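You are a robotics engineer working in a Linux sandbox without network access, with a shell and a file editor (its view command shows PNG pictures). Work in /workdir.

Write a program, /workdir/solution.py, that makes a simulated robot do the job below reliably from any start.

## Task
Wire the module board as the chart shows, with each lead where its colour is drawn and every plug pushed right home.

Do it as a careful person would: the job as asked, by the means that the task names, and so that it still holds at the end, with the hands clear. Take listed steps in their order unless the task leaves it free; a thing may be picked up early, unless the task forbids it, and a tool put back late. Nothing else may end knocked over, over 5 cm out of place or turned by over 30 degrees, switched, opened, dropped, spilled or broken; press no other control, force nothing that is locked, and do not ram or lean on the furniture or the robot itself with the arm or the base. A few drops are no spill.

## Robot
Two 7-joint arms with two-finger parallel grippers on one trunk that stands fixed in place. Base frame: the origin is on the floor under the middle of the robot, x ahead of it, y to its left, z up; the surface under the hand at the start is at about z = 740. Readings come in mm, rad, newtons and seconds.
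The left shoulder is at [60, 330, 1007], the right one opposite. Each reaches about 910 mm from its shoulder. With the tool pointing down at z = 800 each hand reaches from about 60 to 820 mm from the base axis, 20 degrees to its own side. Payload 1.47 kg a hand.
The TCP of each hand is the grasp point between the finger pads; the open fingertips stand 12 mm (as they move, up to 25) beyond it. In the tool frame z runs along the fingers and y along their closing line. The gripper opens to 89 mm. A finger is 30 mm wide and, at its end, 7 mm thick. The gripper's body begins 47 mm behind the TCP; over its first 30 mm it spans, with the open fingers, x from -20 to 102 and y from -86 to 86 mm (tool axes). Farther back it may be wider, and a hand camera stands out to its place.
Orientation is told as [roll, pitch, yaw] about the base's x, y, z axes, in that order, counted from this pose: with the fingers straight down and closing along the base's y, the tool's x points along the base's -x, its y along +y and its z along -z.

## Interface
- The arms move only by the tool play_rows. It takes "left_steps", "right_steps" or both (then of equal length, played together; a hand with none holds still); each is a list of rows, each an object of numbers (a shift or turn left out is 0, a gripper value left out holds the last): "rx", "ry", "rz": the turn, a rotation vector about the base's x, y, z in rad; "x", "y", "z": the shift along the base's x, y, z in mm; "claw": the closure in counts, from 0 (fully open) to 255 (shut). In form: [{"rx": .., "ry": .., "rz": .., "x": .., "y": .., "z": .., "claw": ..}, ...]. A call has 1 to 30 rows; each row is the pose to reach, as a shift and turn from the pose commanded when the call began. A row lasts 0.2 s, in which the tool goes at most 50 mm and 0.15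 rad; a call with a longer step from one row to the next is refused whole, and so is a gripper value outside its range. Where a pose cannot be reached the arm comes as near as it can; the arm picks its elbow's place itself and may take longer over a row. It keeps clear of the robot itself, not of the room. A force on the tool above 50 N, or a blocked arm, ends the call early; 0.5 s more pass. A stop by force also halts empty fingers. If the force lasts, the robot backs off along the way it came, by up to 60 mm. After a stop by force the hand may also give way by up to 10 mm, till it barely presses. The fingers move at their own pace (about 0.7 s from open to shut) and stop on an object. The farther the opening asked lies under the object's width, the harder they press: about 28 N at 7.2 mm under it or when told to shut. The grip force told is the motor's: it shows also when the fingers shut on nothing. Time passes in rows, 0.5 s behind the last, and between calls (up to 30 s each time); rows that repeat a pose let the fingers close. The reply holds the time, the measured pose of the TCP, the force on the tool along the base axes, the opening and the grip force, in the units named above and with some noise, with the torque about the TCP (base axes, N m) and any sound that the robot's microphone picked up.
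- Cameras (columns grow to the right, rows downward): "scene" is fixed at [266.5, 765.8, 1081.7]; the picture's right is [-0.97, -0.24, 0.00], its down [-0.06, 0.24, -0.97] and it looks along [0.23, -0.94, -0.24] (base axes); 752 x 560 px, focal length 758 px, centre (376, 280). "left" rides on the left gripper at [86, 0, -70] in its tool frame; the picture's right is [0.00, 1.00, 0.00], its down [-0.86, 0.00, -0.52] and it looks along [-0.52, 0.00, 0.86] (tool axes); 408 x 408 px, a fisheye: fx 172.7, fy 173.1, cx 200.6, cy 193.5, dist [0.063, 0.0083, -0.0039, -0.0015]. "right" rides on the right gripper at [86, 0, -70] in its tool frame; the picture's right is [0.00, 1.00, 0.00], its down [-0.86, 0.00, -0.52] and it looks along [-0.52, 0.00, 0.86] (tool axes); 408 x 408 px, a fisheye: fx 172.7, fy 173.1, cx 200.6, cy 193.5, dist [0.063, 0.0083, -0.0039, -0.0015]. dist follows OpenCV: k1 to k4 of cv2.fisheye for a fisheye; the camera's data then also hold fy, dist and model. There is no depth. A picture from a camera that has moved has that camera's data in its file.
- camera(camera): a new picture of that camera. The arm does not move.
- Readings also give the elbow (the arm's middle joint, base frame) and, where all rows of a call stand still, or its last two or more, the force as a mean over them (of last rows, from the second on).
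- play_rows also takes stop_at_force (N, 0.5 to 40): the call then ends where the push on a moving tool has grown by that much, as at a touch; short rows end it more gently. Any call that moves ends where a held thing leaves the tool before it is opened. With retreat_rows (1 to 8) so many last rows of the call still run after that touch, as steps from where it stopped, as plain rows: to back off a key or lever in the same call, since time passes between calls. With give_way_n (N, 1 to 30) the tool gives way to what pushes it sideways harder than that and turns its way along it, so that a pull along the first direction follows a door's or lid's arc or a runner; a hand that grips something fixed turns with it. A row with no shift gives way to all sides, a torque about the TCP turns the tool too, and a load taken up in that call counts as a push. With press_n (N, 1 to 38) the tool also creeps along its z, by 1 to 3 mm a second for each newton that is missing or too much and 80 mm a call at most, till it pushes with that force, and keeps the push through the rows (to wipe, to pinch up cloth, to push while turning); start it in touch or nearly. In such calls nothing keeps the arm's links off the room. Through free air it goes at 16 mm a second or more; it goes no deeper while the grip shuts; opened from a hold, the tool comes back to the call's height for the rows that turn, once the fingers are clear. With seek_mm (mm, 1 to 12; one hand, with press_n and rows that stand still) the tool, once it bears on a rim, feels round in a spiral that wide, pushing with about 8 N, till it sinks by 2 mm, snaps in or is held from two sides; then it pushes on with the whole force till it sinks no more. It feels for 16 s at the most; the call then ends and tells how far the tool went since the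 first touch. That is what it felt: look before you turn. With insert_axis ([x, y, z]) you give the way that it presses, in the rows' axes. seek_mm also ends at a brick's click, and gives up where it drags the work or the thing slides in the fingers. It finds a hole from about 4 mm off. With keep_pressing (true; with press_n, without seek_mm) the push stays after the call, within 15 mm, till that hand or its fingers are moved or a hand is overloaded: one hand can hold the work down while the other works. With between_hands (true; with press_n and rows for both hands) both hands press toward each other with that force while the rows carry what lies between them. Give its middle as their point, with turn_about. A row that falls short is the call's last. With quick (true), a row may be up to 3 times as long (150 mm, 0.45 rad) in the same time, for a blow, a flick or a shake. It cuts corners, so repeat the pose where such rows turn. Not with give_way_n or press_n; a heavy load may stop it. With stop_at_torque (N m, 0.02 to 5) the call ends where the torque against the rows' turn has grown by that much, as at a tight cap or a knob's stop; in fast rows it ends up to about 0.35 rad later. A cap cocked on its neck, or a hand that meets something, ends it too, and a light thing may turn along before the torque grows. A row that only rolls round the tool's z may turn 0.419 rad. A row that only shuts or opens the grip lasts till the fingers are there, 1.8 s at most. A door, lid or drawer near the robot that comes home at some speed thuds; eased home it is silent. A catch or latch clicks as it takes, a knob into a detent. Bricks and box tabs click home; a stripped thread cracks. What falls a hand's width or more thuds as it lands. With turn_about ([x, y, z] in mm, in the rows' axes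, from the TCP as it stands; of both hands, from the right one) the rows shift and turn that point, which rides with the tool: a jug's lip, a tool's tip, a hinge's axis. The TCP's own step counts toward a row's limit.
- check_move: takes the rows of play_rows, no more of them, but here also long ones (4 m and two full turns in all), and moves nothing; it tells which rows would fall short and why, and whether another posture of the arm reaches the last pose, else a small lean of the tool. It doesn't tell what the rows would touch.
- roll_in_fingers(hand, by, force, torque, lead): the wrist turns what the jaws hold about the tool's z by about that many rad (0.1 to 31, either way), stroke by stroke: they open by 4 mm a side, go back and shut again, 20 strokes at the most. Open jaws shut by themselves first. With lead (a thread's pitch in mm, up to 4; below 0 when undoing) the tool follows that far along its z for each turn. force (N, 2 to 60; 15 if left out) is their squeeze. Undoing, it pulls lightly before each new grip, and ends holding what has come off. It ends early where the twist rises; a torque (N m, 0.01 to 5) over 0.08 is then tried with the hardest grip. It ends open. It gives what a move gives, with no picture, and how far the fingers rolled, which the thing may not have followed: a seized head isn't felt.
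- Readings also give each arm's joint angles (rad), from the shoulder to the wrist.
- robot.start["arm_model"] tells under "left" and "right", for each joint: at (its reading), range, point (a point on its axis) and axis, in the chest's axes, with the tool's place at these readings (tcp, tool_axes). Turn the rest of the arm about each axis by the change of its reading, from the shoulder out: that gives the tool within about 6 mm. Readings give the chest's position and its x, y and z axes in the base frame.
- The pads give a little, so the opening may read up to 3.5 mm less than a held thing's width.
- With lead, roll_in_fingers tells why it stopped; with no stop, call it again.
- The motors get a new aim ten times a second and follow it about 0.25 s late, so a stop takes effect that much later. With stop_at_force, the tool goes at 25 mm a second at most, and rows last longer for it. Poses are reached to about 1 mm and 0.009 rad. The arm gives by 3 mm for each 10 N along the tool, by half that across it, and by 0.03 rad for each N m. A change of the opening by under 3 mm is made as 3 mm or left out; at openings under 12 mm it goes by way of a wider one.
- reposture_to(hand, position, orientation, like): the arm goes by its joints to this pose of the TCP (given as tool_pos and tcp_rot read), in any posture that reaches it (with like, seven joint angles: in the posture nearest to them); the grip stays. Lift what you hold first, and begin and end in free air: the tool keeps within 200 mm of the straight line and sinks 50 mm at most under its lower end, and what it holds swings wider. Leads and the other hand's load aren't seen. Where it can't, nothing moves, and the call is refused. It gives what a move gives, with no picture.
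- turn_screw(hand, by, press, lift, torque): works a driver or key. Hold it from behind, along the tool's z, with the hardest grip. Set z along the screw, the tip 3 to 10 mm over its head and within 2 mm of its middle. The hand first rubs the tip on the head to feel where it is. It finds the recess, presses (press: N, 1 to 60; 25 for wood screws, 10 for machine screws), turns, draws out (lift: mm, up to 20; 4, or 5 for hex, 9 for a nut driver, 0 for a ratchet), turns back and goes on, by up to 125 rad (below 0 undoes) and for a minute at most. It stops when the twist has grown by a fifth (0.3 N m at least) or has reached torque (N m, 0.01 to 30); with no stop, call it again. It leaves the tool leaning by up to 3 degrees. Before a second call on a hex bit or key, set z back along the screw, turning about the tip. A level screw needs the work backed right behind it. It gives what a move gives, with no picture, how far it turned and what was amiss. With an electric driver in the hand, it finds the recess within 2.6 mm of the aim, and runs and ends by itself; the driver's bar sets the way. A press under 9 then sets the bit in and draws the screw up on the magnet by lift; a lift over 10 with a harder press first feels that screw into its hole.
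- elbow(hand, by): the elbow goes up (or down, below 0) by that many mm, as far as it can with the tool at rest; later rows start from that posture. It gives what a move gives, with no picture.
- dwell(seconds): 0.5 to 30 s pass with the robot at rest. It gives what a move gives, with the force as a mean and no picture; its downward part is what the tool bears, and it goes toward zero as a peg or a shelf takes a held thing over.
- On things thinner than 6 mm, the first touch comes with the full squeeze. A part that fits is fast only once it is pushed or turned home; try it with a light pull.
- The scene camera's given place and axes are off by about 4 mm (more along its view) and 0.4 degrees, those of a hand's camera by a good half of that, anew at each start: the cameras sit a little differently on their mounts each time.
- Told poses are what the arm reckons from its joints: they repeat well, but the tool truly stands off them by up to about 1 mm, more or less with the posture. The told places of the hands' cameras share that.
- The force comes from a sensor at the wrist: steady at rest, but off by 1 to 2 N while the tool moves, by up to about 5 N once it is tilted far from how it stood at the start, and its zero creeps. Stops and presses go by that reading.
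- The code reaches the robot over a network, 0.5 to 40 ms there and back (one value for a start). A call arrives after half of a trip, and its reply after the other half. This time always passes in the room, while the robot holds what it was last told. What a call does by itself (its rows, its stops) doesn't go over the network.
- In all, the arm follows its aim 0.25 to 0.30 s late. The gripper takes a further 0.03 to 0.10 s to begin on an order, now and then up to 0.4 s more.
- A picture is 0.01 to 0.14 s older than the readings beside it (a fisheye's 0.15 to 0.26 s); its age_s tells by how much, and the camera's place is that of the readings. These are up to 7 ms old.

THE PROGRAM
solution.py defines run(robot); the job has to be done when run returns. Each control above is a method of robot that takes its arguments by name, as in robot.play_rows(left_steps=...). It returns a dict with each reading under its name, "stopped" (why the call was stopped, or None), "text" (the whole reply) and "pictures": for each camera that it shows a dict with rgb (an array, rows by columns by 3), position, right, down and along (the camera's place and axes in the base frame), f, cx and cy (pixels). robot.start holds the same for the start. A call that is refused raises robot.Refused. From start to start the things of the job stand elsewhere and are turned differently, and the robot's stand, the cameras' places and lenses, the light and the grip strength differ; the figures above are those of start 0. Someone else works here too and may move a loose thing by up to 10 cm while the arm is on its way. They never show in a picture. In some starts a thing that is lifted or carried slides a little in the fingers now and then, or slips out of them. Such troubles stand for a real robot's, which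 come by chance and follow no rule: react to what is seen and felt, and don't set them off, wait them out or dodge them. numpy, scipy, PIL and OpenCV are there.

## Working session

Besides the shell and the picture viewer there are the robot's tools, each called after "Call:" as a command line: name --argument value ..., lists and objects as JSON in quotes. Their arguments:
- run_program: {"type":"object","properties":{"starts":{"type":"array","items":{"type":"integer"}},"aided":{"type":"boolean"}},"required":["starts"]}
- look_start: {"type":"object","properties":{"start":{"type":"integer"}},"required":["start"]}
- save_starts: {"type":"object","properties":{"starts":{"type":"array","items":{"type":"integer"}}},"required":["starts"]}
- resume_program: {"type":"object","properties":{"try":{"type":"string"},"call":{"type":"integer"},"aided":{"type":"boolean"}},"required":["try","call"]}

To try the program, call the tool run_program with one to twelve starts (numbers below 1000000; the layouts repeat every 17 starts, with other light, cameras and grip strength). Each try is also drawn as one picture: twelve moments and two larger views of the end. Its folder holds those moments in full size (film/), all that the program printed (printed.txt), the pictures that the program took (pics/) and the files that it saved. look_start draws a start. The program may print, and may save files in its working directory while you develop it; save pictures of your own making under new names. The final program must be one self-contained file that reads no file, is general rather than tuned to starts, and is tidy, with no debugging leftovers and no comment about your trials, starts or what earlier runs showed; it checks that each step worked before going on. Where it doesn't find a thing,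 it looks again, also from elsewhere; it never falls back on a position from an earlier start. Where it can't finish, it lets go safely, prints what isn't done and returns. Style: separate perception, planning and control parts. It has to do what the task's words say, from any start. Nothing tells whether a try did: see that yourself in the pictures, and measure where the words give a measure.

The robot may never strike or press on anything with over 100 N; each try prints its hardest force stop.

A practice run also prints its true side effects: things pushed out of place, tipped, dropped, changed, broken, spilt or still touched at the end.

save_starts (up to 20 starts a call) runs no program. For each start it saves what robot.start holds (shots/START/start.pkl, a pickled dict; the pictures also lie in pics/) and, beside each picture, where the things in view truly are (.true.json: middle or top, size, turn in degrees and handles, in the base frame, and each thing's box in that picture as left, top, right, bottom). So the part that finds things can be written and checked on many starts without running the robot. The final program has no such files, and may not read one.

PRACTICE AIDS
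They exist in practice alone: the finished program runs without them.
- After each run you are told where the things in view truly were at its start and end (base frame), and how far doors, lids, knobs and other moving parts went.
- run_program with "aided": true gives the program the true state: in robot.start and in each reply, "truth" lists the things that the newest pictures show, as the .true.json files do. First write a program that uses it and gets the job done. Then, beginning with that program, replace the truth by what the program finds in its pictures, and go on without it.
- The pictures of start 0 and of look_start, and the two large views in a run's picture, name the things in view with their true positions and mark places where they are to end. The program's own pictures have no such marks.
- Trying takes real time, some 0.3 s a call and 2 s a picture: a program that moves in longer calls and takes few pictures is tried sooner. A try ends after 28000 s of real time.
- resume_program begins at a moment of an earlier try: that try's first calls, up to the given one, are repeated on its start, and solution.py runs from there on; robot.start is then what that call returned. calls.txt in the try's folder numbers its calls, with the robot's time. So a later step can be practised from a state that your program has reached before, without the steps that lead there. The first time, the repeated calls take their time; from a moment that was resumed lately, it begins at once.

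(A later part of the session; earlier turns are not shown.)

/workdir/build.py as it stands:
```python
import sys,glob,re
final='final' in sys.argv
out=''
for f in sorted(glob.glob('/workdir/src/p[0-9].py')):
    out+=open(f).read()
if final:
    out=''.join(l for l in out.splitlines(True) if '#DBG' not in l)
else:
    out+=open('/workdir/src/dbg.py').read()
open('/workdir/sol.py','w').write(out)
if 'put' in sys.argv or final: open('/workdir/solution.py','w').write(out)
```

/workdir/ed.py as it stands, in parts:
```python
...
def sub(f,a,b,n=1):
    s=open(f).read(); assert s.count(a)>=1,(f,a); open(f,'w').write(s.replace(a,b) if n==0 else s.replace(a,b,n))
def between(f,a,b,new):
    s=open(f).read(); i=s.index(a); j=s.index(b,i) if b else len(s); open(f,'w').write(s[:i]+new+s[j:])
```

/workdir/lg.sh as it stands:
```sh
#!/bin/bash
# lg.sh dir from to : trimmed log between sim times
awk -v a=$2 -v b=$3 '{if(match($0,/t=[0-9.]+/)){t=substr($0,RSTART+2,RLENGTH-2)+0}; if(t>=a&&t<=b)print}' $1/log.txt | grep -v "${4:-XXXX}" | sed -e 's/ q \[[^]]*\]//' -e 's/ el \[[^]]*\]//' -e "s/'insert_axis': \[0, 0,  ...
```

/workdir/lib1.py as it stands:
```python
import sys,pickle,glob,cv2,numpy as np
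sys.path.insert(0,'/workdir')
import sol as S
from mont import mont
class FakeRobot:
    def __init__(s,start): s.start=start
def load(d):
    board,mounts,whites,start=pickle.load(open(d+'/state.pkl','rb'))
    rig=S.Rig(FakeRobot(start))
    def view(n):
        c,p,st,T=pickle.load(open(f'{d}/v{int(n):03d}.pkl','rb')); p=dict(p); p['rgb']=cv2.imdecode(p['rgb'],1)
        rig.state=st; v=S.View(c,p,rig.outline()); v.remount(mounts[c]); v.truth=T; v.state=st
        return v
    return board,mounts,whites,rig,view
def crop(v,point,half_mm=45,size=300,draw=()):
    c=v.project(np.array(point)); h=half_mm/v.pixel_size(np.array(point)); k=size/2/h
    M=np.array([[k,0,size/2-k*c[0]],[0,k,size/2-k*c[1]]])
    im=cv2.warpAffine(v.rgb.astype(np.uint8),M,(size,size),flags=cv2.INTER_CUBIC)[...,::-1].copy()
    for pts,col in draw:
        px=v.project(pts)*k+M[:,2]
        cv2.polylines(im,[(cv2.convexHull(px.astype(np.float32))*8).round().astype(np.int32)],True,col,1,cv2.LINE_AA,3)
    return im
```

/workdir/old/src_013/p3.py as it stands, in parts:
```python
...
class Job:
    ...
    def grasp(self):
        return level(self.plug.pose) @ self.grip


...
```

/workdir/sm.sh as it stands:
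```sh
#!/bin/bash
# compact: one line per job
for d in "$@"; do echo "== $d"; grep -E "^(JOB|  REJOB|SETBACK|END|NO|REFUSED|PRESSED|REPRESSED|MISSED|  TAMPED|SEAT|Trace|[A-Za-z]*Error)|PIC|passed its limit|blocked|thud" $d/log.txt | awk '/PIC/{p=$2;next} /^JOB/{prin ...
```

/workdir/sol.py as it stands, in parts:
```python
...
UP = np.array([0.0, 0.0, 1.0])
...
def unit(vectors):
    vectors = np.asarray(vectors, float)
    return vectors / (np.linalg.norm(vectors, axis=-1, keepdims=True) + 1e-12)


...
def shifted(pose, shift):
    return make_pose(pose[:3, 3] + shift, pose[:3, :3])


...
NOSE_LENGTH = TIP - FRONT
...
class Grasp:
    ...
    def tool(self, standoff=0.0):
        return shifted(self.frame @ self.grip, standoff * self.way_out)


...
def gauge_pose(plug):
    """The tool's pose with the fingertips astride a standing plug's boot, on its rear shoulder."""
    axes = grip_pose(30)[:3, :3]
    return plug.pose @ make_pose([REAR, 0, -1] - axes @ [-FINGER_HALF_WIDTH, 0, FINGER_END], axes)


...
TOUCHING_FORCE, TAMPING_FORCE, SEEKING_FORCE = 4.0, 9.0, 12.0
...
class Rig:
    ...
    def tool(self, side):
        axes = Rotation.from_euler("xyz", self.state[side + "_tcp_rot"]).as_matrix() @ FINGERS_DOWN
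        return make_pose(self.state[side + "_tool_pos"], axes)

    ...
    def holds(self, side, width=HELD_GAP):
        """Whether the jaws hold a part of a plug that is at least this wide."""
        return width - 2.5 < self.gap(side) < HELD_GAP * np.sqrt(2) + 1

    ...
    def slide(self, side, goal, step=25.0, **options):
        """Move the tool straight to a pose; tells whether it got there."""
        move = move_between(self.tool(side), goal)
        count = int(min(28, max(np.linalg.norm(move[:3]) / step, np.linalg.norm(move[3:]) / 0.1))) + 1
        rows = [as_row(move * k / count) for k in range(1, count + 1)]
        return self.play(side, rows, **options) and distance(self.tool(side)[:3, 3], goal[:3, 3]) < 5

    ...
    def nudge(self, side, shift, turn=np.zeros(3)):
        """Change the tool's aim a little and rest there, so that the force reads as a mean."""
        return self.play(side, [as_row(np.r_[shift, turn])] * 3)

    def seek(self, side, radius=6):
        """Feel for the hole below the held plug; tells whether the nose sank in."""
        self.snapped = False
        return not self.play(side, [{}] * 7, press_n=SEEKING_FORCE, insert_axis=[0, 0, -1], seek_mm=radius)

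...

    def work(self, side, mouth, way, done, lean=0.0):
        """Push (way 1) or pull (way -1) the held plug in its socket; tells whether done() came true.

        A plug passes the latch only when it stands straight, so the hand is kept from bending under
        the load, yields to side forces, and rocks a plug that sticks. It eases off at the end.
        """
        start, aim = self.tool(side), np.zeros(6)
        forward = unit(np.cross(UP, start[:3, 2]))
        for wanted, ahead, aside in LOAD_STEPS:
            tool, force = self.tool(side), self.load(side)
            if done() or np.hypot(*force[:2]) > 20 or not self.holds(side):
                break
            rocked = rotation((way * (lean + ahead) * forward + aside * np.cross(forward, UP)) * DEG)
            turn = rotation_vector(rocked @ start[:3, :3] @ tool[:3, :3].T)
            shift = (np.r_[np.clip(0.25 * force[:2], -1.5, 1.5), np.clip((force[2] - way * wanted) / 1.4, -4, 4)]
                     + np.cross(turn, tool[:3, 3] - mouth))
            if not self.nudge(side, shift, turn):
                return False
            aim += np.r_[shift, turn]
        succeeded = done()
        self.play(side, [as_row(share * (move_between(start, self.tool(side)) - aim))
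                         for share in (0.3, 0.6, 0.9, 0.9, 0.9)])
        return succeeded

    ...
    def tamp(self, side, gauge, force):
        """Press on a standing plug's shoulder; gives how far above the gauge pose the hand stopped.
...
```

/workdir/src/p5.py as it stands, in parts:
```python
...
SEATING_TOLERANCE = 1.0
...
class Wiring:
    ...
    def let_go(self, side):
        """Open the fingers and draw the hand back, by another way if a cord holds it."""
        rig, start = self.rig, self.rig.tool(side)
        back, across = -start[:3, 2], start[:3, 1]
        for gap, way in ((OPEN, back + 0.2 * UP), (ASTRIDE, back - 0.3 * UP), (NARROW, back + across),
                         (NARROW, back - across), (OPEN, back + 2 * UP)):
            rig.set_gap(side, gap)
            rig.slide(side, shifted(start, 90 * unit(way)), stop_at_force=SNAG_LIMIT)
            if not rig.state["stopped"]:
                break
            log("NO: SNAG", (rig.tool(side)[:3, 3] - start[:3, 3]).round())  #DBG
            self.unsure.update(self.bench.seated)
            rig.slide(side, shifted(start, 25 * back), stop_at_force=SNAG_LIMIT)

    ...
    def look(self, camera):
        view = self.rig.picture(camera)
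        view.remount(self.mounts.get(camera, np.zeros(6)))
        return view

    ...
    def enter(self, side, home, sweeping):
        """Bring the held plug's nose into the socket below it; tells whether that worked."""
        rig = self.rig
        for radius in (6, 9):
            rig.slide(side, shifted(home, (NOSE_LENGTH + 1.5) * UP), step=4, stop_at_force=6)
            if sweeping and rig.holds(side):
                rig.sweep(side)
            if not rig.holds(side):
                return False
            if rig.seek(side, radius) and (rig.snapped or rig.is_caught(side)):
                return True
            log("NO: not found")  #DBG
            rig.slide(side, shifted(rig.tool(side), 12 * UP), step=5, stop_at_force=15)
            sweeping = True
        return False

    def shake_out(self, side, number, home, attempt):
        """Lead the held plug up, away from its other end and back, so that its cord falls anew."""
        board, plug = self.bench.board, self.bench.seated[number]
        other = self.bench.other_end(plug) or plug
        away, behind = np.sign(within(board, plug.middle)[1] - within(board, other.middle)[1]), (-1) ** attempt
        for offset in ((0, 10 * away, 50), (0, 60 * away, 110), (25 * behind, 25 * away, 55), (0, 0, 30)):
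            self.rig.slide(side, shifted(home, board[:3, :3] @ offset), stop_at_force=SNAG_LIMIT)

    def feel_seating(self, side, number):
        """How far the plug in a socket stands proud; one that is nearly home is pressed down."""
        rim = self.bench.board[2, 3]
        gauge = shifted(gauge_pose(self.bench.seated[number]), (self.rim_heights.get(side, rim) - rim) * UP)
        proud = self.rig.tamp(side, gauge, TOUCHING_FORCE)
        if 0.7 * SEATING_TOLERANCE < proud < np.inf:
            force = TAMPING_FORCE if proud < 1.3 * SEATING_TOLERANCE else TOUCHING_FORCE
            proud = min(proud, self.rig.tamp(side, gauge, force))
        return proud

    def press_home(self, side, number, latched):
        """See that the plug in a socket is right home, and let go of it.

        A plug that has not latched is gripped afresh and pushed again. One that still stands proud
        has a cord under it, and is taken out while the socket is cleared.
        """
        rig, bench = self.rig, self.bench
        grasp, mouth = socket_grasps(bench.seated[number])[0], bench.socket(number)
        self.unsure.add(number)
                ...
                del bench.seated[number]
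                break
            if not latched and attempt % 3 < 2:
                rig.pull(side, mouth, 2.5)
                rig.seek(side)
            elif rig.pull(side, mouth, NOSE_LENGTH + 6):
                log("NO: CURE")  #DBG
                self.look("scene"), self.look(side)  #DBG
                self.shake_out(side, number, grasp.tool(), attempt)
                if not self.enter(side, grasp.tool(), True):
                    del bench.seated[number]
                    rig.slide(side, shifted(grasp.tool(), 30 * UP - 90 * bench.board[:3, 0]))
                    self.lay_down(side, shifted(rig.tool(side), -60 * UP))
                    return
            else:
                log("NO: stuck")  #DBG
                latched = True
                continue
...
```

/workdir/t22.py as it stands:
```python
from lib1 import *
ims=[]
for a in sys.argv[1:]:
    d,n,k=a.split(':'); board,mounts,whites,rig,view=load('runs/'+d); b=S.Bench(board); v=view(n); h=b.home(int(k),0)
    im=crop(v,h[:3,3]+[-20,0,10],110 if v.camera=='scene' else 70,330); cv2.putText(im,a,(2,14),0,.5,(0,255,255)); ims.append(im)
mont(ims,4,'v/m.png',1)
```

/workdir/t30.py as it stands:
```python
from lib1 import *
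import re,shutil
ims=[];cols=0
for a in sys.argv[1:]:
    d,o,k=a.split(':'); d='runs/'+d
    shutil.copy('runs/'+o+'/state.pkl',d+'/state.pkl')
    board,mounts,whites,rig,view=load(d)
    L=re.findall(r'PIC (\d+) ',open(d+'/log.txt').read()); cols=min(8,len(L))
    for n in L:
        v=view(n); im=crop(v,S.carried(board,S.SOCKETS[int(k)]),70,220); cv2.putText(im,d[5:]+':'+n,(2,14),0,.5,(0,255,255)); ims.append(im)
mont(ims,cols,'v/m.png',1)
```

View /workdir/v/m.png

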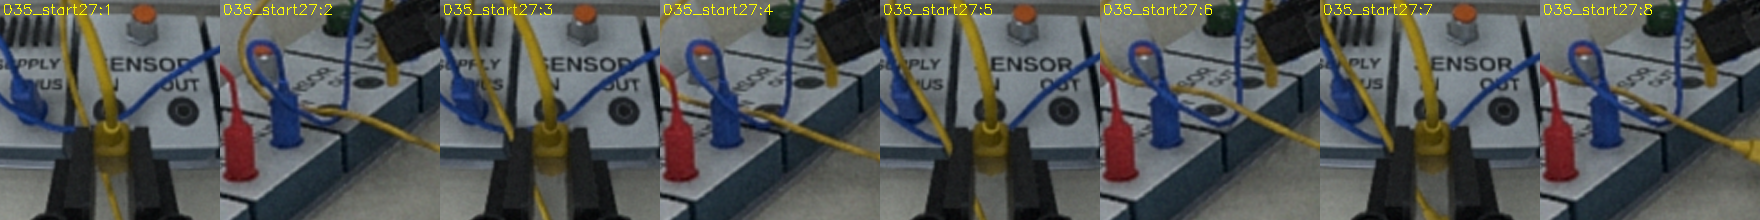

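```bash
cd /workdir; sed -i 's/,70,220)/,50,330)/; s/min(8,/min(4,/' t30.py; python3 t30.py 035_start27:032_start27:4
```

```text
(no output)
```

View /workdir/v/m.png

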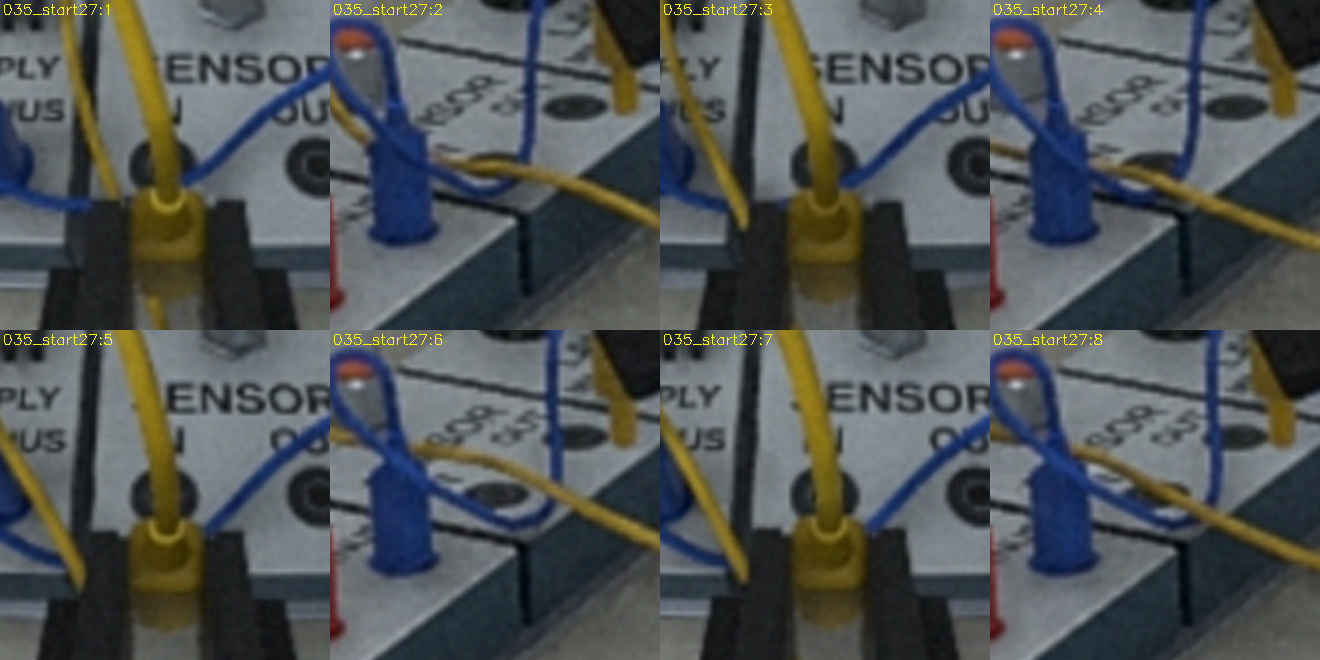

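```bash
cd /workdir; ./lg.sh runs/032_start23 1975 2200 "SURVEY\|CLOSE\|PIC" | head -70; cat tl.py
```

```text
 t=1975.5 l rows3 [579.7 72.7 806.2] F [-1.33 1.93 24.31] g14.1 
 t=1976.6 l rows3 [576.7 72. 803.7] F [0.01 1.75 26.61] g14.1 
 t=1977.8 l rows3 [578. 71.7 804.7] F [1.18 1.77 24.37] g14.1 
 t=1979.0 l rows3 [577.9 73. 804.2] F [2.02 0.88 24.72] g14.1 
 t=1980.1 l rows3 [577.5 72.5 803.8] F [-0.76 2.74 30.38] g14.1 
 t=1981.3 l rows3 [578.2 72.3 804.6] F [0.19 2.98 30.4] g14.1 
 t=1982.4 l rows3 [579.3 72.7 805.3] F [0.67 1.61 29.84] g14.1 
 t=1983.6 l rows3 [576. 72.1 803.1] F [0.81 2.47 34.3] g14.1 
 t=1985.2 l rows5 [576.2 72.2 803.8] F [-0.9 1.56 7.3] g14.1 
 PUSHED False
 t=1986.7 l rows2 [576.2 72.4 804.3] F [0.42 1.11 0.96] g30.1 
 t=1990.9 l rows4 [505.1 64.9 855.4] F [0.4 0.6 0.] g30.1 {'stop_at_force': 3.5} 
REPRESSED 5 False True
 t=1992.0 l swing [528.8 76.3 836.9] F [0.1 0.5 0.1] g30.1 dq0.01 
 t=1992.9 l rows2 [528.9 76.3 837.5] F [0.38 0.72 0.27] g25.9 
 t=1995.9 l rows3 [589.2 76.4 839.3] F [0.3 0.8 0.3] g25.9 {'stop_at_force': 6} 
 t=1997.0 l rows2 [589.2 76.3 839.7] F [0.32 0.81 0.46] g9.9 
 t=1998.8 l rows15 [589.4 75.2 837.3] F [1.1 0.6 1.] g10.9 {'stop_at_force': 4.0} STOP force
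 TAMPED 6.2 10.9
 t=2000.0 l rows2 [588.5 75.3 837.4] F [0.55 0.71 0.6] g20.5 
 t=2000.7 l rows1 [589.8 76.5 840.8] F [0.4 0.8 0.3] g20.5 {'stop_at_force': 6} 
 t=2001.9 l rows2 [589.8 76.7 839.9] F [0.46 0.71 0.53] g9.3 
 t=2003.8 l rows15 [589.8 75.9 837.3] F [0.2 0.9 1.3] g9.3 {'stop_at_force': 4.0} STOP force
 TAMPED 6.2 9.3
 t=2004.9 l rows2 [588.9 76.7 837.2] F [0.46 0.79 0.67] g25.9 
 t=2006.7 l rows6 [583. 75.7 810.8] F [0.4 0.8 0.4] g25.9 {'stop_at_force': 10} 
 t=2009.1 l rows2 [582.9 75.7 810.9] F [0.32 0.38 0.63] g14.1 
 t=2010.2 l rows3 [583.1 75.5 813.7] F [0.88 0.12 -2.25] g14.1 
 t=2011.4 l rows3 [583. 75.5 818.7] F [0.13 0.88 0.3] g14.1 
 t=2013.0 l rows5 [583. 75.6 818.6] F [0.21 0.82 0.26] g14.1 
 t=2014.1 l rows3 [583.1 75.8 832.7] F [0. 0.9 0.3] g14.1 {'stop_at_force': 10} 
NO: CURE
 t=2017.0 l rows2 [582.8 85.9 860.6] F [0.5 0.4 -0.3] g14.1 {'stop_at_force': 3.5} 
 t=2020.7 l rows4 [583.3 136.6 920.2] F [0.2 0.5 -0.2] g14.1 {'stop_at_force': 3.5} 
 t=2024.0 l rows3 [607.8 100.4 865.3] F [0.6 0.8 0.3] g14.1 {'stop_at_force': 3.5} 
 t=2026.3 l rows2 [582.5 76.3 840.1] F [0.4 1. 0.3] g14.1 {'stop_at_force': 3.5} 
 t=2027.7 l rows4 [583.3 76. 828.9] F [0.4 1. 0.3] g14.1 {'stop_at_force': 6} 
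 t=2028.8 l rows3 [592. 76.5 828.4] F [0.45 0.76 0.35] g14.1 
 t=2035.0 l rows28 [575.4 79.1 820.2] F [1.1 2.8 4.6] g14.1 {'press_n': 4, 'insert_axis': [0, 0, -1]} 
 t=2036.1 l rows3 [574.4 76.4 823.2] F [0.35 0.9 0.2] g14.1 
 t=2037.3 l rows3 [582.8 75.8 823.5] F [0.5 0.7 0.2] g14.1 
 t=2040.2 l rows7 [583. 75.6 809.4] F [-1.17 1.56 5.05] g14.1 {'press_n': 12.0, 'seek_mm': 6} went [-0.5, 0.2, -5.7]|STOP sank
 t=2041.4 l rows3 [583.1 75.1 809.5] F [-1.53 5.11 3.29] g14.1 
 t=2042.5 l rows3 [583. 76. 809.5] F [2.49 -2.9 -0.34] g14.1 
 t=2043.7 l rows3 [583. 75.7 809.6] F [0.98 0.12 1.01] g14.1 
 t=2044.8 l rows3 [582.9 75.6 809.5] F [-2.78 1.93 7.67] g14.1 
 t=2046.0 l rows3 [582.7 75.5 809.] F [-5.92 3.68 13.96] g14.1 
 t=2047.2 l rows3 [583. 75.6 808.6] F [-4.68 2.75 15.82] g14.1 
 t=2048.3 l rows3 [583.1 75.5 807.] F [-3.24 2.52 17.13] g14.1 
 t=2049.5 l rows3 [583.2 75.8 806.7] F [-2.62 1.77 18.95] g14.1 
 t=2050.7 l rows3 [584.4 75.4 806.9] F [-0.26 1.01 18.15] g14.1 
 t=2051.8 l rows3 [585.3 75.5 807.2] F [-1.03 1.54 20.51] g14.1 
 t=2053.0 l rows3 [582.7 75.3 805.9] F [-1.02 2.2 21.29] g14.1 
 t=2054.1 l rows3 [584. 74.2 806.2] F [0.35 0.79 18.83] g14.1 
 t=2055.3 l rows3 [584.5 76.6 806.2] F [-0.19 0.99 20.84] g14.1 
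 t=2056.4 l rows3 [583.7 75.6 806.1] F [-0.96 1.89 23.58] g14.1 
 t=2057.6 l rows3 [584.8 75.2 806.2] F [-2.07 1.75 26.41] g14.1 
 t=2058.8 l rows3 [585.9 75.4 806.3] F [-1.14 1.93 24.91] g14.1 
 t=2059.9 l rows3 [583.2 75.5 804.4] F [-0.14 1.96 27.7] g14.1 
 t=2061.5 l rows5 [583.5 75.4 804.4] F [1.03 0.91 3.7] g14.1 
 PUSHED False
 t=2063.0 l rows2 [582. 75.5 802.3] F [0.41 0.51 1.94] g25.9 
 t=2064.0 l rows2 [584.3 75.7 810.2] F [0.3 0.7 0.8] g25.9 {'stop_at_force': 10} 
 t=2066.4 l rows2 [583.8 75.6 810.3] F [0.36 0.52 0.51] g14.1 
 t=2067.5 l rows3 [583.6 75.6 814.4] F [0.24 0.53 -0.83] g14.1 
 t=2069.1 l rows5 [583.6 75.6 814.4] F [0.18 0.79 -0.81] g14.1 
 t=2083.4 l rows7 [581.3 75.5 811.] F [0.64 0.17 8.07] g14.1 {'press_n': 12.0, 'seek_mm': 6} went [-2.6, -0.1, -2.3]|STOP sank
 t=2084.6 l rows3 [581.3 75.5 811.] F [-1.05 1.39 4.65] g14.1 
 t=2085.7 l rows3 [581.2 75.4 810.9] F [-4.14 3.14 11.15] g14.1 
 t=2086.9 l rows3 [581.3 75.5 810.8] F [-4.18 2.91 15.22] g14.1 
import sys,pickle,glob,numpy as np
# timeline of plugs standing in sockets
for d in sys.argv[1:]:
    board=pickle.load(open(d+'/state.pkl','rb'))[0]; bx=board[0,3]; by=board[1,3]
    ys=np.array([(2-i//2)*98+(-24 if i%2 else 24) for i in range(10)])+by
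    H={}
    for f in sorted(glob.glob(d+'/v*.pkl')):
        c,p,st,T=pickle.load(open(f,'rb'))
        for t in T or []:
            x,y,z=t['centre']; k=int(np.abs(ys-y).argmin())
            if abs(x-bx)<4 and abs(ys[k]-y)<4 and 786<z<803:
                h=H.setdefault(k,[])
                if not h or h[-1][1]!=z: h.append((int(f[-7:-4]),z))
    print(d,' '.join(f"{k}:"+','.join(f'{z-788:.0f}@{n}' for n,z in h) for k,h in sorted(H.items(),key=lambda a:a[1][0])))
```

```bash
cd /workdir; ./lg.sh runs/032_start23 2087 2200 "SURVEY\|CLOSE\|PIC" | head -50; python3 tl.py runs/032_start23; for s in 31 33; do W=2000 ./sm.sh runs/032_start$s | tail -3; done
```

```text
 t=2088.1 l rows3 [581.4 75.6 810.8] F [-4.86 3.54 19.35] g14.1 
 t=2089.2 l rows3 [581.8 75.4 810.8] F [-2.98 2.09 19.1] g14.1 
 t=2090.4 l rows3 [582.7 75.6 809.8] F [0.75 1.12 16.03] g14.1 
 t=2091.5 l rows3 [584.2 75.3 809.7] F [-1.21 1.78 19.7] g14.1 
 t=2092.7 l rows3 [581.2 75.7 807.5] F [1.11 0.79 20.83] g14.1 
 t=2093.8 l rows3 [582.7 74.2 807.9] F [0.28 0.5 18.9] g14.1 
 t=2095.0 l rows3 [583.4 76.6 807.4] F [1.01 0.31 18.56] g14.1 heard: snap
 t=2096.6 l rows5 [583.1 76.8 806.7] F [2.39 -0.68 1.66] g14.1 
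 PUSHED True
 t=2097.7 l rows2 [582.2 77.4 806.1] F [0.67 0.55 0.41] g19.8 
 t=2099.7 l rows2 [589.4 76.2 840.5] F [0.5 0.8 0.5] g19.8 {'stop_at_force': 6} 
 t=2100.8 l rows2 [588.3 75.4 840.3] F [0.48 0.92 0.27] g9.9 
 t=2103.6 l rows16 [589.5 75.7 832.] F [0.7 0.9 0.8] g10.2 {'stop_at_force': 4.0} STOP force
 TAMPED 0.9 10.2
 t=2104.7 l rows2 [589.5 75.6 832.2] F [0.4 0.77 0.51] g20.5 
 t=2105.6 l rows1 [588.2 76.7 840.1] F [0.5 0.9 0.2] g20.5 {'stop_at_force': 6} 
 t=2106.8 l rows2 [588.6 76.7 839.7] F [0.34 0.7 0.35] g9.0 
 t=2109.9 l rows15 [588.9 75.8 832.9] F [0.2 0.2 2.] g9.0 {'stop_at_force': 9.0} STOP force
 TAMPED 1.8 9.0
 t=2111.1 l rows2 [588.3 76.5 831.8] F [0.43 0.73 0.62] g30.1 
 t=2115.3 l rows4 [518.5 76.1 889.2] F [0.4 0.9 -0.1] g30.1 {'stop_at_force': 3.5} 
REPRESSED 5 True True
NO WAY left [482. 271. 809.] 1
 t=2116.4 l swing [499.5 75.7 949.4] F [0.4 0.6 0.5] g30.1 dq0.02 
 t=2118.6 l swing [453.1 169.4 858.7] F [0.6 0.7 0.5] g30.1 dq0.06 
 t=2120.8 l swing [404.3 177.4 814.4] F [0.5 1.2 0.9] g30.1 dq0.16 
 t=2123.0 l swing [430.3 181.9 811.9] F [0.7 1.1 1.2] g30.1 dq0.11 
 t=2125.2 l swing [482.4 271.9 809.4] F [0.6 0.9 0.7] g30.1 dq0.22 
SEAT 0 red 1 0.78
SEAT 1 yellow 1 0.77
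SEAT 2 red 1 0.78
 t=2128.3 l swing [422.9 270.6 1010.4] F [0.6 1.1 1.] g30.1 dq0.13 
 t=2129.6 l swing [401.5 213.6 890.8] F [0.7 1.1 0.8] g30.1 dq0.03 
 t=2130.9 l swing [388.1 209. 833.5] F [0.3 0.7 0.9] g30.1 dq0.03 
 t=2132.2 l swing [416. 195.5 874.5] F [0.3 0.5 0.3] g30.1 dq0.11 
 t=2133.5 l swing [421.8 124.9 1010.] F [0.4 0.3 0.7] g30.1 dq0.13 
 t=2135.1 l swing [482.1 125.4 809.5] F [0.6 0.6 0.5] g30.1 dq0.10 
SEAT 3 blue 1 0.82
SEAT 4 yellow 1 0.78
SEAT 5 green 1 0.84
 t=2137.4 l swing [463.3 124.9 869.7] F [0.5 1.2 0.] g30.1 dq0.02 
 t=2138.6 l swing [481.8 2.1 809.2] F [0.1 0.5 -0.4] g30.1 dq0.07 
SEAT 6 blue 1 0.78
SEAT 7 black 1 0.73
 t=2141.6 l swing [442.7 1.6 939.3] F [0.3 0.4 0.2] g30.1 dq0.03 
 t=2143.5 l swing [547.8 31.2 1126.1] F [0.9 1.3 0.9] g30.1 dq0.02 
 t=2145.4 l swing [381.5 340.6 1160.5] F [0.1 1. 0.8] g30.1 dq0.01 
 t=2146.3 l swing [400. 340.1 1100.4] F [0.5 0.7 0.7] g30.1 dq0.01 
 t=2148.5 r swing [499. -299.2 1018.5] F [-1.4 -2.3 0.6] g29.4 dq0.03 
 t=2150.6 r swing [463.6 -95.6 869.3] F [-1.5 -1.2 1.1] g29.4 dq0.07 
runs/032_start23 6:0@20 3:0@25 8:0@32 5:3@43 4:0@48 1:0@53 9:0@58 7:0@63 2:0@68 0:0@73
#94 t=1128 green [-119 -60 -24] h153 p14 r L22 -> 5 f-15 turn12 c1.7 |NO WAY right [536 -163 818] 1 |SETBACK no way to the plug
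#97 t=1148 green [-120 -61 -24] h153 p17 l L22 -> 5 f0 turn27 c2.1 |OK T-0.1 12.7 T-0.3 9.9 |NO: SNAG [-13 -0 9] T-0.1 10.5 |REPRESSED 0 True True T-0.3 8.7 |REPRESSED 1 True True T-0.1 9.9 |REPRESSED 2 True True T0.5 9.9 |REPRESSED 3 True True T0.7 9.9 |REPRESSED 4 True True T1.2 9.9 T1.0 9.6 |NO: SNAG [-15 -0 11] |REPRESSED 5 False True T0.4 10.5 |REPRESSED 6 True True T0.5 9.3 |REPRESSED 7 True True T0.4 9.9 |REPRESSED 8 True True T0.5 9.9 |REPRESSED 9 True True T-0.3 9.9 |REPRESSED 0 True True T-0.0 9.9 |REPRESSED 1 True True T-0.1 9.9 |REPRESSED 2 True True T-0.0 10.5 |REPRESSED 3 True True T0.3 9.3 |REPRESSED 4 True True T1.4 10.5 T2.2 10.5 |NO: CURE T0.1 9.9 |REPRESSED 5 True True S3:1/0.5 S5:1/0.48 S6:1/0.38 T1.2 10.5 T0.2 8.4 |REPRESSED 6 True True |END real=1776

#101 t=1040 yellow [-143 35 -24] h158 p22 l L30 -> 1 f-15 turn7 c1.6 |NO: EDGES 19.6 True |NO: not found |NO: not found |SB did not find its socket S1:0/0.0
#108 t=1153 yellow [-152 39 -24] h179 p23 l L30 -> 1 f-15 turn-14 c1.6 |OK T-0.0 9.9 |NO: SNAG [-14 4 12] T-0.1 10.3 |REPRESSED 0 True True T0.4 10.3 |REPRESSED 1 True True T0.7 10.8 |REPRESSED 2 True True T8.1 8.5 T8.6 6.9 T7.4 9.7 |NO: CURE |NO: not found T0.1 10.3 |REPRESSED 3 True True T3.4 9.9 T8.3 8.5 |NO: CURE T1.4 10.3 T5.0 9.7 |NO: CURE T3.4 10.3 T3.1 10.8 |NO: CURE T-0.0 10.3 |REPRESSED 4 True True T-0.0 8.7 |REPRESSED 5 True True T-0.6 9.2 |REPRESSED 6 True True T-0.8 10.3 |REPRESSED 7 True True T-0.8 9.2 |REPRESSED 8 True True T0.1 9.9 |REPRESSED 9 True True S3:1/0.59 |END real=1982
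```

```bash
cd /workdir; python3 tl.py runs/032_start31 runs/032_start33 runs/032_start32 runs/032_start30; grep -B8 -A5 "NO: SNAG" runs/032_start33/log.txt | sed -e 's/ q \[[^]]*\]//' -e 's/ el \[[^]]*\]//' | cut -c1-150;  python3 t22.py 032_start33:111:1 032_start33:112:3 032_start33:113:3 032_start33:114:4 032_start33:115:4 032_start33:116:4 032_start33:117:4 032_start33:119:4
```

```text
runs/032_start31 3:0@18 6:0@48,1@103 2:0@53 0:0@58 4:0@63 1:0@78 7:0@83 9:0@88 8:0@93 5:0@103
runs/032_start33 3:0@18 6:0@23 8:0@28 5:0@33 7:0@38 9:0@43 0:0@48 2:0@53 4:0@94 1:0@112,1@118
runs/032_start32 3:0@18 6:0@23 2:0@32 0:0@37 4:0@46 1:0@51 8:0@56 5:0@61 7:0@66 9:0@71
runs/032_start30 2:0@18 0:0@23 3:0@28 6:0@33 8:0@38 5:0@43 7:0@48 9:0@53 4:4@66,3@76,0@83 1:0@81
PRESSED True True [ 1.5  0.1 -0.7]
   t=1196.0 l rows2 [634.6 227.3 804.5] F [0.12 0.35 1.41] gap 20.0  
   t=1198.4 l rows2 [638.8 226.9 837.6] F [-0.8  1.  -2.4] gap 20.0 {'stop_at_force': 6} stopped in row 2 (left hand): the force on the tool changed b
   t=1199.6 l rows2 [638.8 225.7 837.2] F [-0.86  0.24 -1.47] gap 9.9  
   t=1202.0 l rows13 [638.8 226.2 831.6] F [-0.2  0.2  1.7] gap 9.9 {'stop_at_force': 4.0} stopped in row 9 (left hand): the force on the tool changed
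  TAMPED -0.0 9.9
   t=1203.2 l rows2 [638.8 226.3 831.5] F [0.13 0.55 0.98] gap 29.9  
   t=1204.9 l rows4 [624.4 229.8 843.6] F [0.  0.  0.7] gap 29.9 {'stop_at_force': 3.5} stopped in row 2 (left hand): the force on the tool changed by
NO: SNAG [-14.   4.  12.]
   t=1205.8 l rows1 [617.6 231.6 844.3] F [0.  0.3 1. ] gap 29.9 {'stop_at_force': 3.5} 
   t=1207.2 l rows2 [617.9 232.  844.2] F [0.17 0.22 0.72] gap 9.9  
   t=1210.4 l rows3 [554.8 249.1 851.1] F [0.4 0.2 1.1] gap 9.9 {'stop_at_force': 3.5} 
   t=1211.4 l swing [581.4 289.7 838.5] F [-0.6  0.   1. ] gap 9.9 dq0.01 
   t=1212.6 l rows2 [581.8 289.1 839.1] F [0.04 0.16 0.99] gap 20.0  
```

View /workdir/v/m.png

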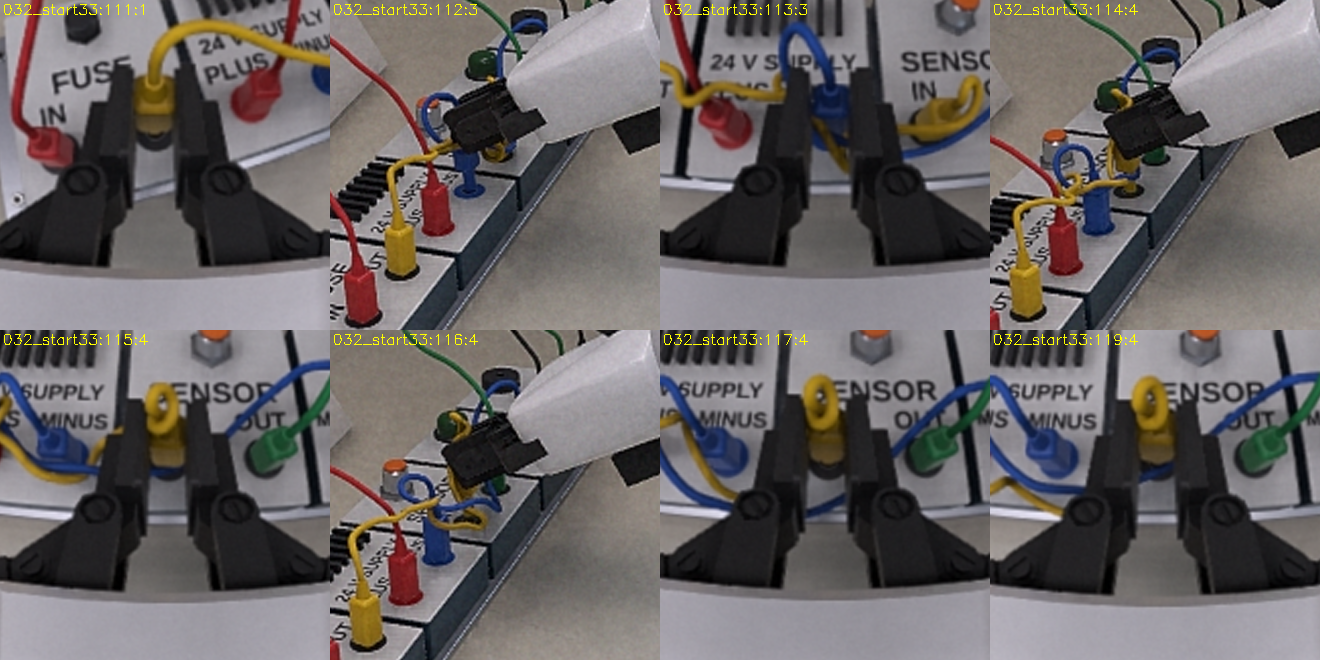

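```bash
cd /workdir; ./lg.sh runs/032_start23 1835 1862 "SURVEY\|CLOSE\|PIC" | head -40; echo; W=600 ./sm.sh runs/032_start31 | head -12;  ./lg.sh runs/032_start33 1075 1150 "SURVEY\|CLOSE\|PIC\|swing" | head -40
```

```text
 t=1842.2 l rows7 [580.1 75.2 808.2] F [-0.41 0.42 8.44] g14.1 {'press_n': 12.0, 'seek_mm': 6} went [-1.7, -0.5, -3.0]
 t=1843.4 l rows3 [580. 75.2 808.2] F [8.4 9.03 8.83] g14.1 
 t=1844.5 l rows3 [579.9 75.1 808.1] F [2.1 10.59 17.03] g14.1 
 t=1845.7 l rows3 [580.2 75.2 808.2] F [3.06 8.55 16.94] g14.1 
 t=1846.9 l rows3 [579.9 75.4 807.9] F [0.59 8.55 20.1] g14.1 
 t=1848.0 l rows3 [580.3 75.2 807.8] F [1.16 7.44 20.25] g14.1 
 t=1849.2 l rows3 [581.6 75.1 807.] F [3.69 3.86 15.89] g14.1 
 t=1850.3 l rows3 [582.9 75.2 806.9] F [-1.26 5.64 21.96] g14.1 
 t=1851.5 l rows3 [580.2 75.3 805.2] F [3.03 2.96 20.5] g14.1 
 t=1852.7 l rows3 [581.3 74.3 805.6] F [0.95 3.11 20.34] g14.1 
 t=1853.8 l rows3 [581.4 76. 805.9] F [1.98 1.76 19.75] g14.1 
 t=1855.0 l rows3 [580.8 75. 805.2] F [-2.21 4.15 25.9] g14.1 
 t=1856.3 l rows3 [582.7 75.4 805.2] F [-0.08 1.79 23.72] g14.1 heard: snap|STOP the force on the tool passed its limit at 50 N (the readings are from after the stop)
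 PUSHED False
 t=1857.5 l rows2 [582.7 75.4 805.2] F [-0.18 0.96 0.78] g25.9 
 t=1858.5 l rows2 [582.6 76.2 810.1] F [0.1 0.9 0.1] g25.9 {'stop_at_force': 10} 
 t=1860.6 l rows2 [582.6 75.9 810.2] F [0.26 0.47 0.48] g14.1 
 t=1861.8 l rows3 [582.7 75.8 813.8] F [0.79 0.35 -1.05] g14.1 

== runs/032_start31

#14 t=74 blue [-91 29 -29] h-0 p-0 r L30 -> 3 f0 turn-180 c4.1 |OK T0.3 9.9
#21 t=152 blue [-103 50 -25] h-147 p13 r L30 -> 6 f15 turn-17 c1.5 |MISSED [-1.9 -1.5 4.1] 60.8 |SB is not between the fingers
#27 t=194 blue [-95 50 -26] h-138 p13 r L14 -> 6 f-30 turn-71 c4.1 |MISSED [-0.3 -0.5 4.6] 60.1 |SB is not between the fingers
#33 t=238 blue
#44 t=322 blue [-161 52 -26] h-140 p7 r L30 -> 6 f15 turn-25 c1.6 |NO: EDGES 19.2 False |OK T0.5 10.5
#49 t=420 red [-94 191 -29] h-4 p-0 l L30 -> 2 f0 turn185 c3.5 |OK T-0.2 9.9
#54 t=489 red [-105 147 -23] h151 p23 l L30 -> 0 f0 turn30 c2.8 |OK T-0.0 9.9
#59 t=556 yellow [-141 -95 -29] h-9 p-0 r L30 -> 4 f-15 turn-186 c5.1 |OK T-0.0 9.9
#71 t=651 yellow [-0 24 12] h165 p90 r L30 d5 a-8 r0 o26 -> 4 f-15 turn0 c1.5 |PRESSED False True [-1.5 0.1 0.5] T0.2 9.9
#74 t=758 yellow [-138 -54 -29] h-154 p-0 l L22 -> 1 f0 turn-26 c3.8 |NO: not found |OK T-0.1 9.9
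 t=1091.5 l rows7 [625.8 228.3 820.4] F [0.21 -0.63 8.5] g14.0 {'press_n': 12.0, 'seek_mm': 6} went [-7.0, 6.4, -0.6]
NO: not found
 t=1092.7 l rows3 [625.5 234.4 826.4] F [-0.1 -0.4 0.8] g14.0 {'stop_at_force': 15} 
 t=1094.0 l rows4 [632.8 222.1 824.3] F [0. 0. 0.9] g14.0 {'stop_at_force': 6} 
 t=1095.2 l rows3 [641.8 222.5 824.5] F [0.11 -0.19 0.85] g14.0 
 t=1101.4 l rows28 [624.6 225.3 820.9] F [0.6 1.9 4.3] g14.0 {'press_n': 4, 'insert_axis': [0, 0, -1]} 
 t=1102.6 l rows3 [623.9 222.4 822.8] F [0.31 -0.09 0.76] g14.0 
 t=1103.8 l rows3 [632.9 222.2 822.6] F [0.1 -0.1 0.9] g14.0 
 t=1121.1 l rows7 [628.9 231.7 820.2] F [-0.53 -0.69 8.72] g14.0 {'press_n': 12.0, 'seek_mm': 9} went [-3.6, 9.5, -0.5]
NO: not found
 t=1122.3 l rows3 [629.5 233.6 826.6] F [-0.2 -0.3 0.7] g14.0 {'stop_at_force': 15} 
 t=1123.5 l rows3 [633. 222.2 839.2] F [0.1 -0.2 1.] g14.0 
 t=1134.5 l rows9 [519.7 89.9 778.2] F [0.1 0.2 0.5] g14.0 {'stop_at_force': 4} 
 t=1135.6 l rows2 [519.8 89.9 778.3] F [0.24 0.14 0.32] g29.9 
 t=1140.0 l rows4 [541.4 108.4 864.7] F [0.5 0.1 0.5] g29.9 {'stop_at_force': 3.5} 
SETBACK the plug did not find its socket
 t=1141.9 l rows2 [507.7 108.4 863.7] F [0.4 0.3 0.3] g29.9 {'stop_at_force': 3.5} 
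SEAT 1 yellow 0 0.0
```

```bash
cd /workdir; cat > e40.py <<'E'
from ed import *
sub(p4,'''    def work(self, side, mouth, way, done, lean=0.0):''','''    def rake(self, side, reach):
        """Draw the held plug's nose from behind the spot below it to far before it, and any cord along."""
        start = shifted(self.tool(side), 6 * UP)
        ahead = unit(start[:3, 2] * [1, 1, 0])
        self.slide(side, shifted(start, 22 * ahead), stop_at_force=6)
        self.slide(side, shifted(self.tool(side), -26 * UP), step=3, stop_at_force=3)
        self.nudge(side, 0.5 * UP)
        self.slide(side, shifted(self.tool(side), -(22 + reach) * ahead), step=5, stop_at_force=6)
        self.slide(side, shifted(self.tool(side), 28 * UP), stop_at_force=6)
        self.slide(side, shifted(start, 10 * UP), stop_at_force=6)

    def work(self, side, mouth, way, done, lean=0.0):''')
sub(p5,'''            self.unsure.update(self.bench.seated)
            rig.slide(side, shifted(start, 25 * back)''','''            rig.slide(side, shifted(start, 25 * back)''')
sub(p5,'''            rig.slide(side, shifted(rig.tool(side), 12 * UP), step=5, stop_at_force=15)
            sweeping = True
''','''            rig.slide(side, shifted(rig.tool(side), 12 * UP), step=5, stop_at_force=15)
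''')
sub(p5,'''        for radius in (6, 9):
            rig.slide(side, shifted(home, (NOSE_LENGTH + 1.5) * UP), step=4, stop_at_force=6)
            if sweeping and rig.holds(side):
''','''        for again in (False, True):
            if again:
                rig.slide(side, shifted(home, (NOSE_LENGTH + 6) * UP), step=4, stop_at_force=6)
                rig.rake(side, 60)
            rig.slide(side, shifted(home, (NOSE_LENGTH + 1.5) * UP), step=4, stop_at_force=6)
            if (sweeping or again) and rig.holds(side):
''')
sub(p5,'rig.seek(side, radius) and','rig.seek(side, 9 if again else 6) and')
between(p5,'    def feel_seating(','    def press_home(','''    def feel_seating(self, side, number):
        """How far the plug in a socket stands proud; one that is nearly home is pressed down.

        It is felt until two readings agree, since a pinched cord lifts a plug again only slowly.
        """
        rim = self.bench.board[2, 3]
        gauge = shifted(gauge_pose(self.bench.seated[number]), (self.rim_heights.get(side, rim) - rim) * UP)
        proud = self.rig.tamp(side, gauge, TOUCHING_FORCE)
        for _ in range(3):
            before, nearly = proud, abs(proud - SEATING_TOLERANCE) < 0.3
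            proud = self.rig.tamp(side, gauge, TAMPING_FORCE if nearly else TOUCHING_FORCE)
            if min(proud, before) > 1.5 * SEATING_TOLERANCE or abs(proud - before) < 0.5:
                break
        return proud

''')
sub(p5,'''                self.shake_out(side, number, grasp.tool(), attempt)
''','''                rig.rake(side, 55 + 8 * attempt)
                self.look("scene"), self.look(side)  #DBG
                self.shake_out(side, number, grasp.tool(), attempt)
''')
E
cat ed.py; python3 e40.py; grep -n "def feel_seating" -A18 src/p5.py; python3 build.py put
```

```text
p1,p2,p3,p4,p5=['src/p%d.py'%i for i in range(1,6)]
def sub(f,a,b,n=1):
    s=open(f).read(); assert s.count(a)>=1,(f,a); open(f,'w').write(s.replace(a,b) if n==0 else s.replace(a,b,n))
def between(f,a,b,new):
    s=open(f).read(); i=s.index(a); j=s.index(b,i) if b else len(s); open(f,'w').write(s[:i]+new+s[j:])
369:    def feel_seating(self, side, number):
370-        """How far the plug in a socket stands proud; one that is nearly home is pressed down.
371-
372-        It is felt until two readings agree, since a pinched cord lifts a plug again only slowly.
373-        """
374-        rim = self.bench.board[2, 3]
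375-        gauge = shifted(gauge_pose(self.bench.seated[number]), (self.rim_heights.get(side, rim) - rim) * UP)
376-        proud = self.rig.tamp(side, gauge, TOUCHING_FORCE)
377-        for _ in range(3):
378-            before, nearly = proud, abs(proud - SEATING_TOLERANCE) < 0.3
379-            proud = self.rig.tamp(side, gauge, TAMPING_FORCE if nearly else TOUCHING_FORCE)
380-            if min(proud, before) > 1.5 * SEATING_TOLERANCE or abs(proud - before) < 0.5:
381-                break
382-        return proud
383-
384-    def press_home(self, side, number, latched):
385-        """See that the plug in a socket is right home, and let go of it.
386-
387-        A plug that has not latched is gripped afresh and pushed again. One that still stands proud
```

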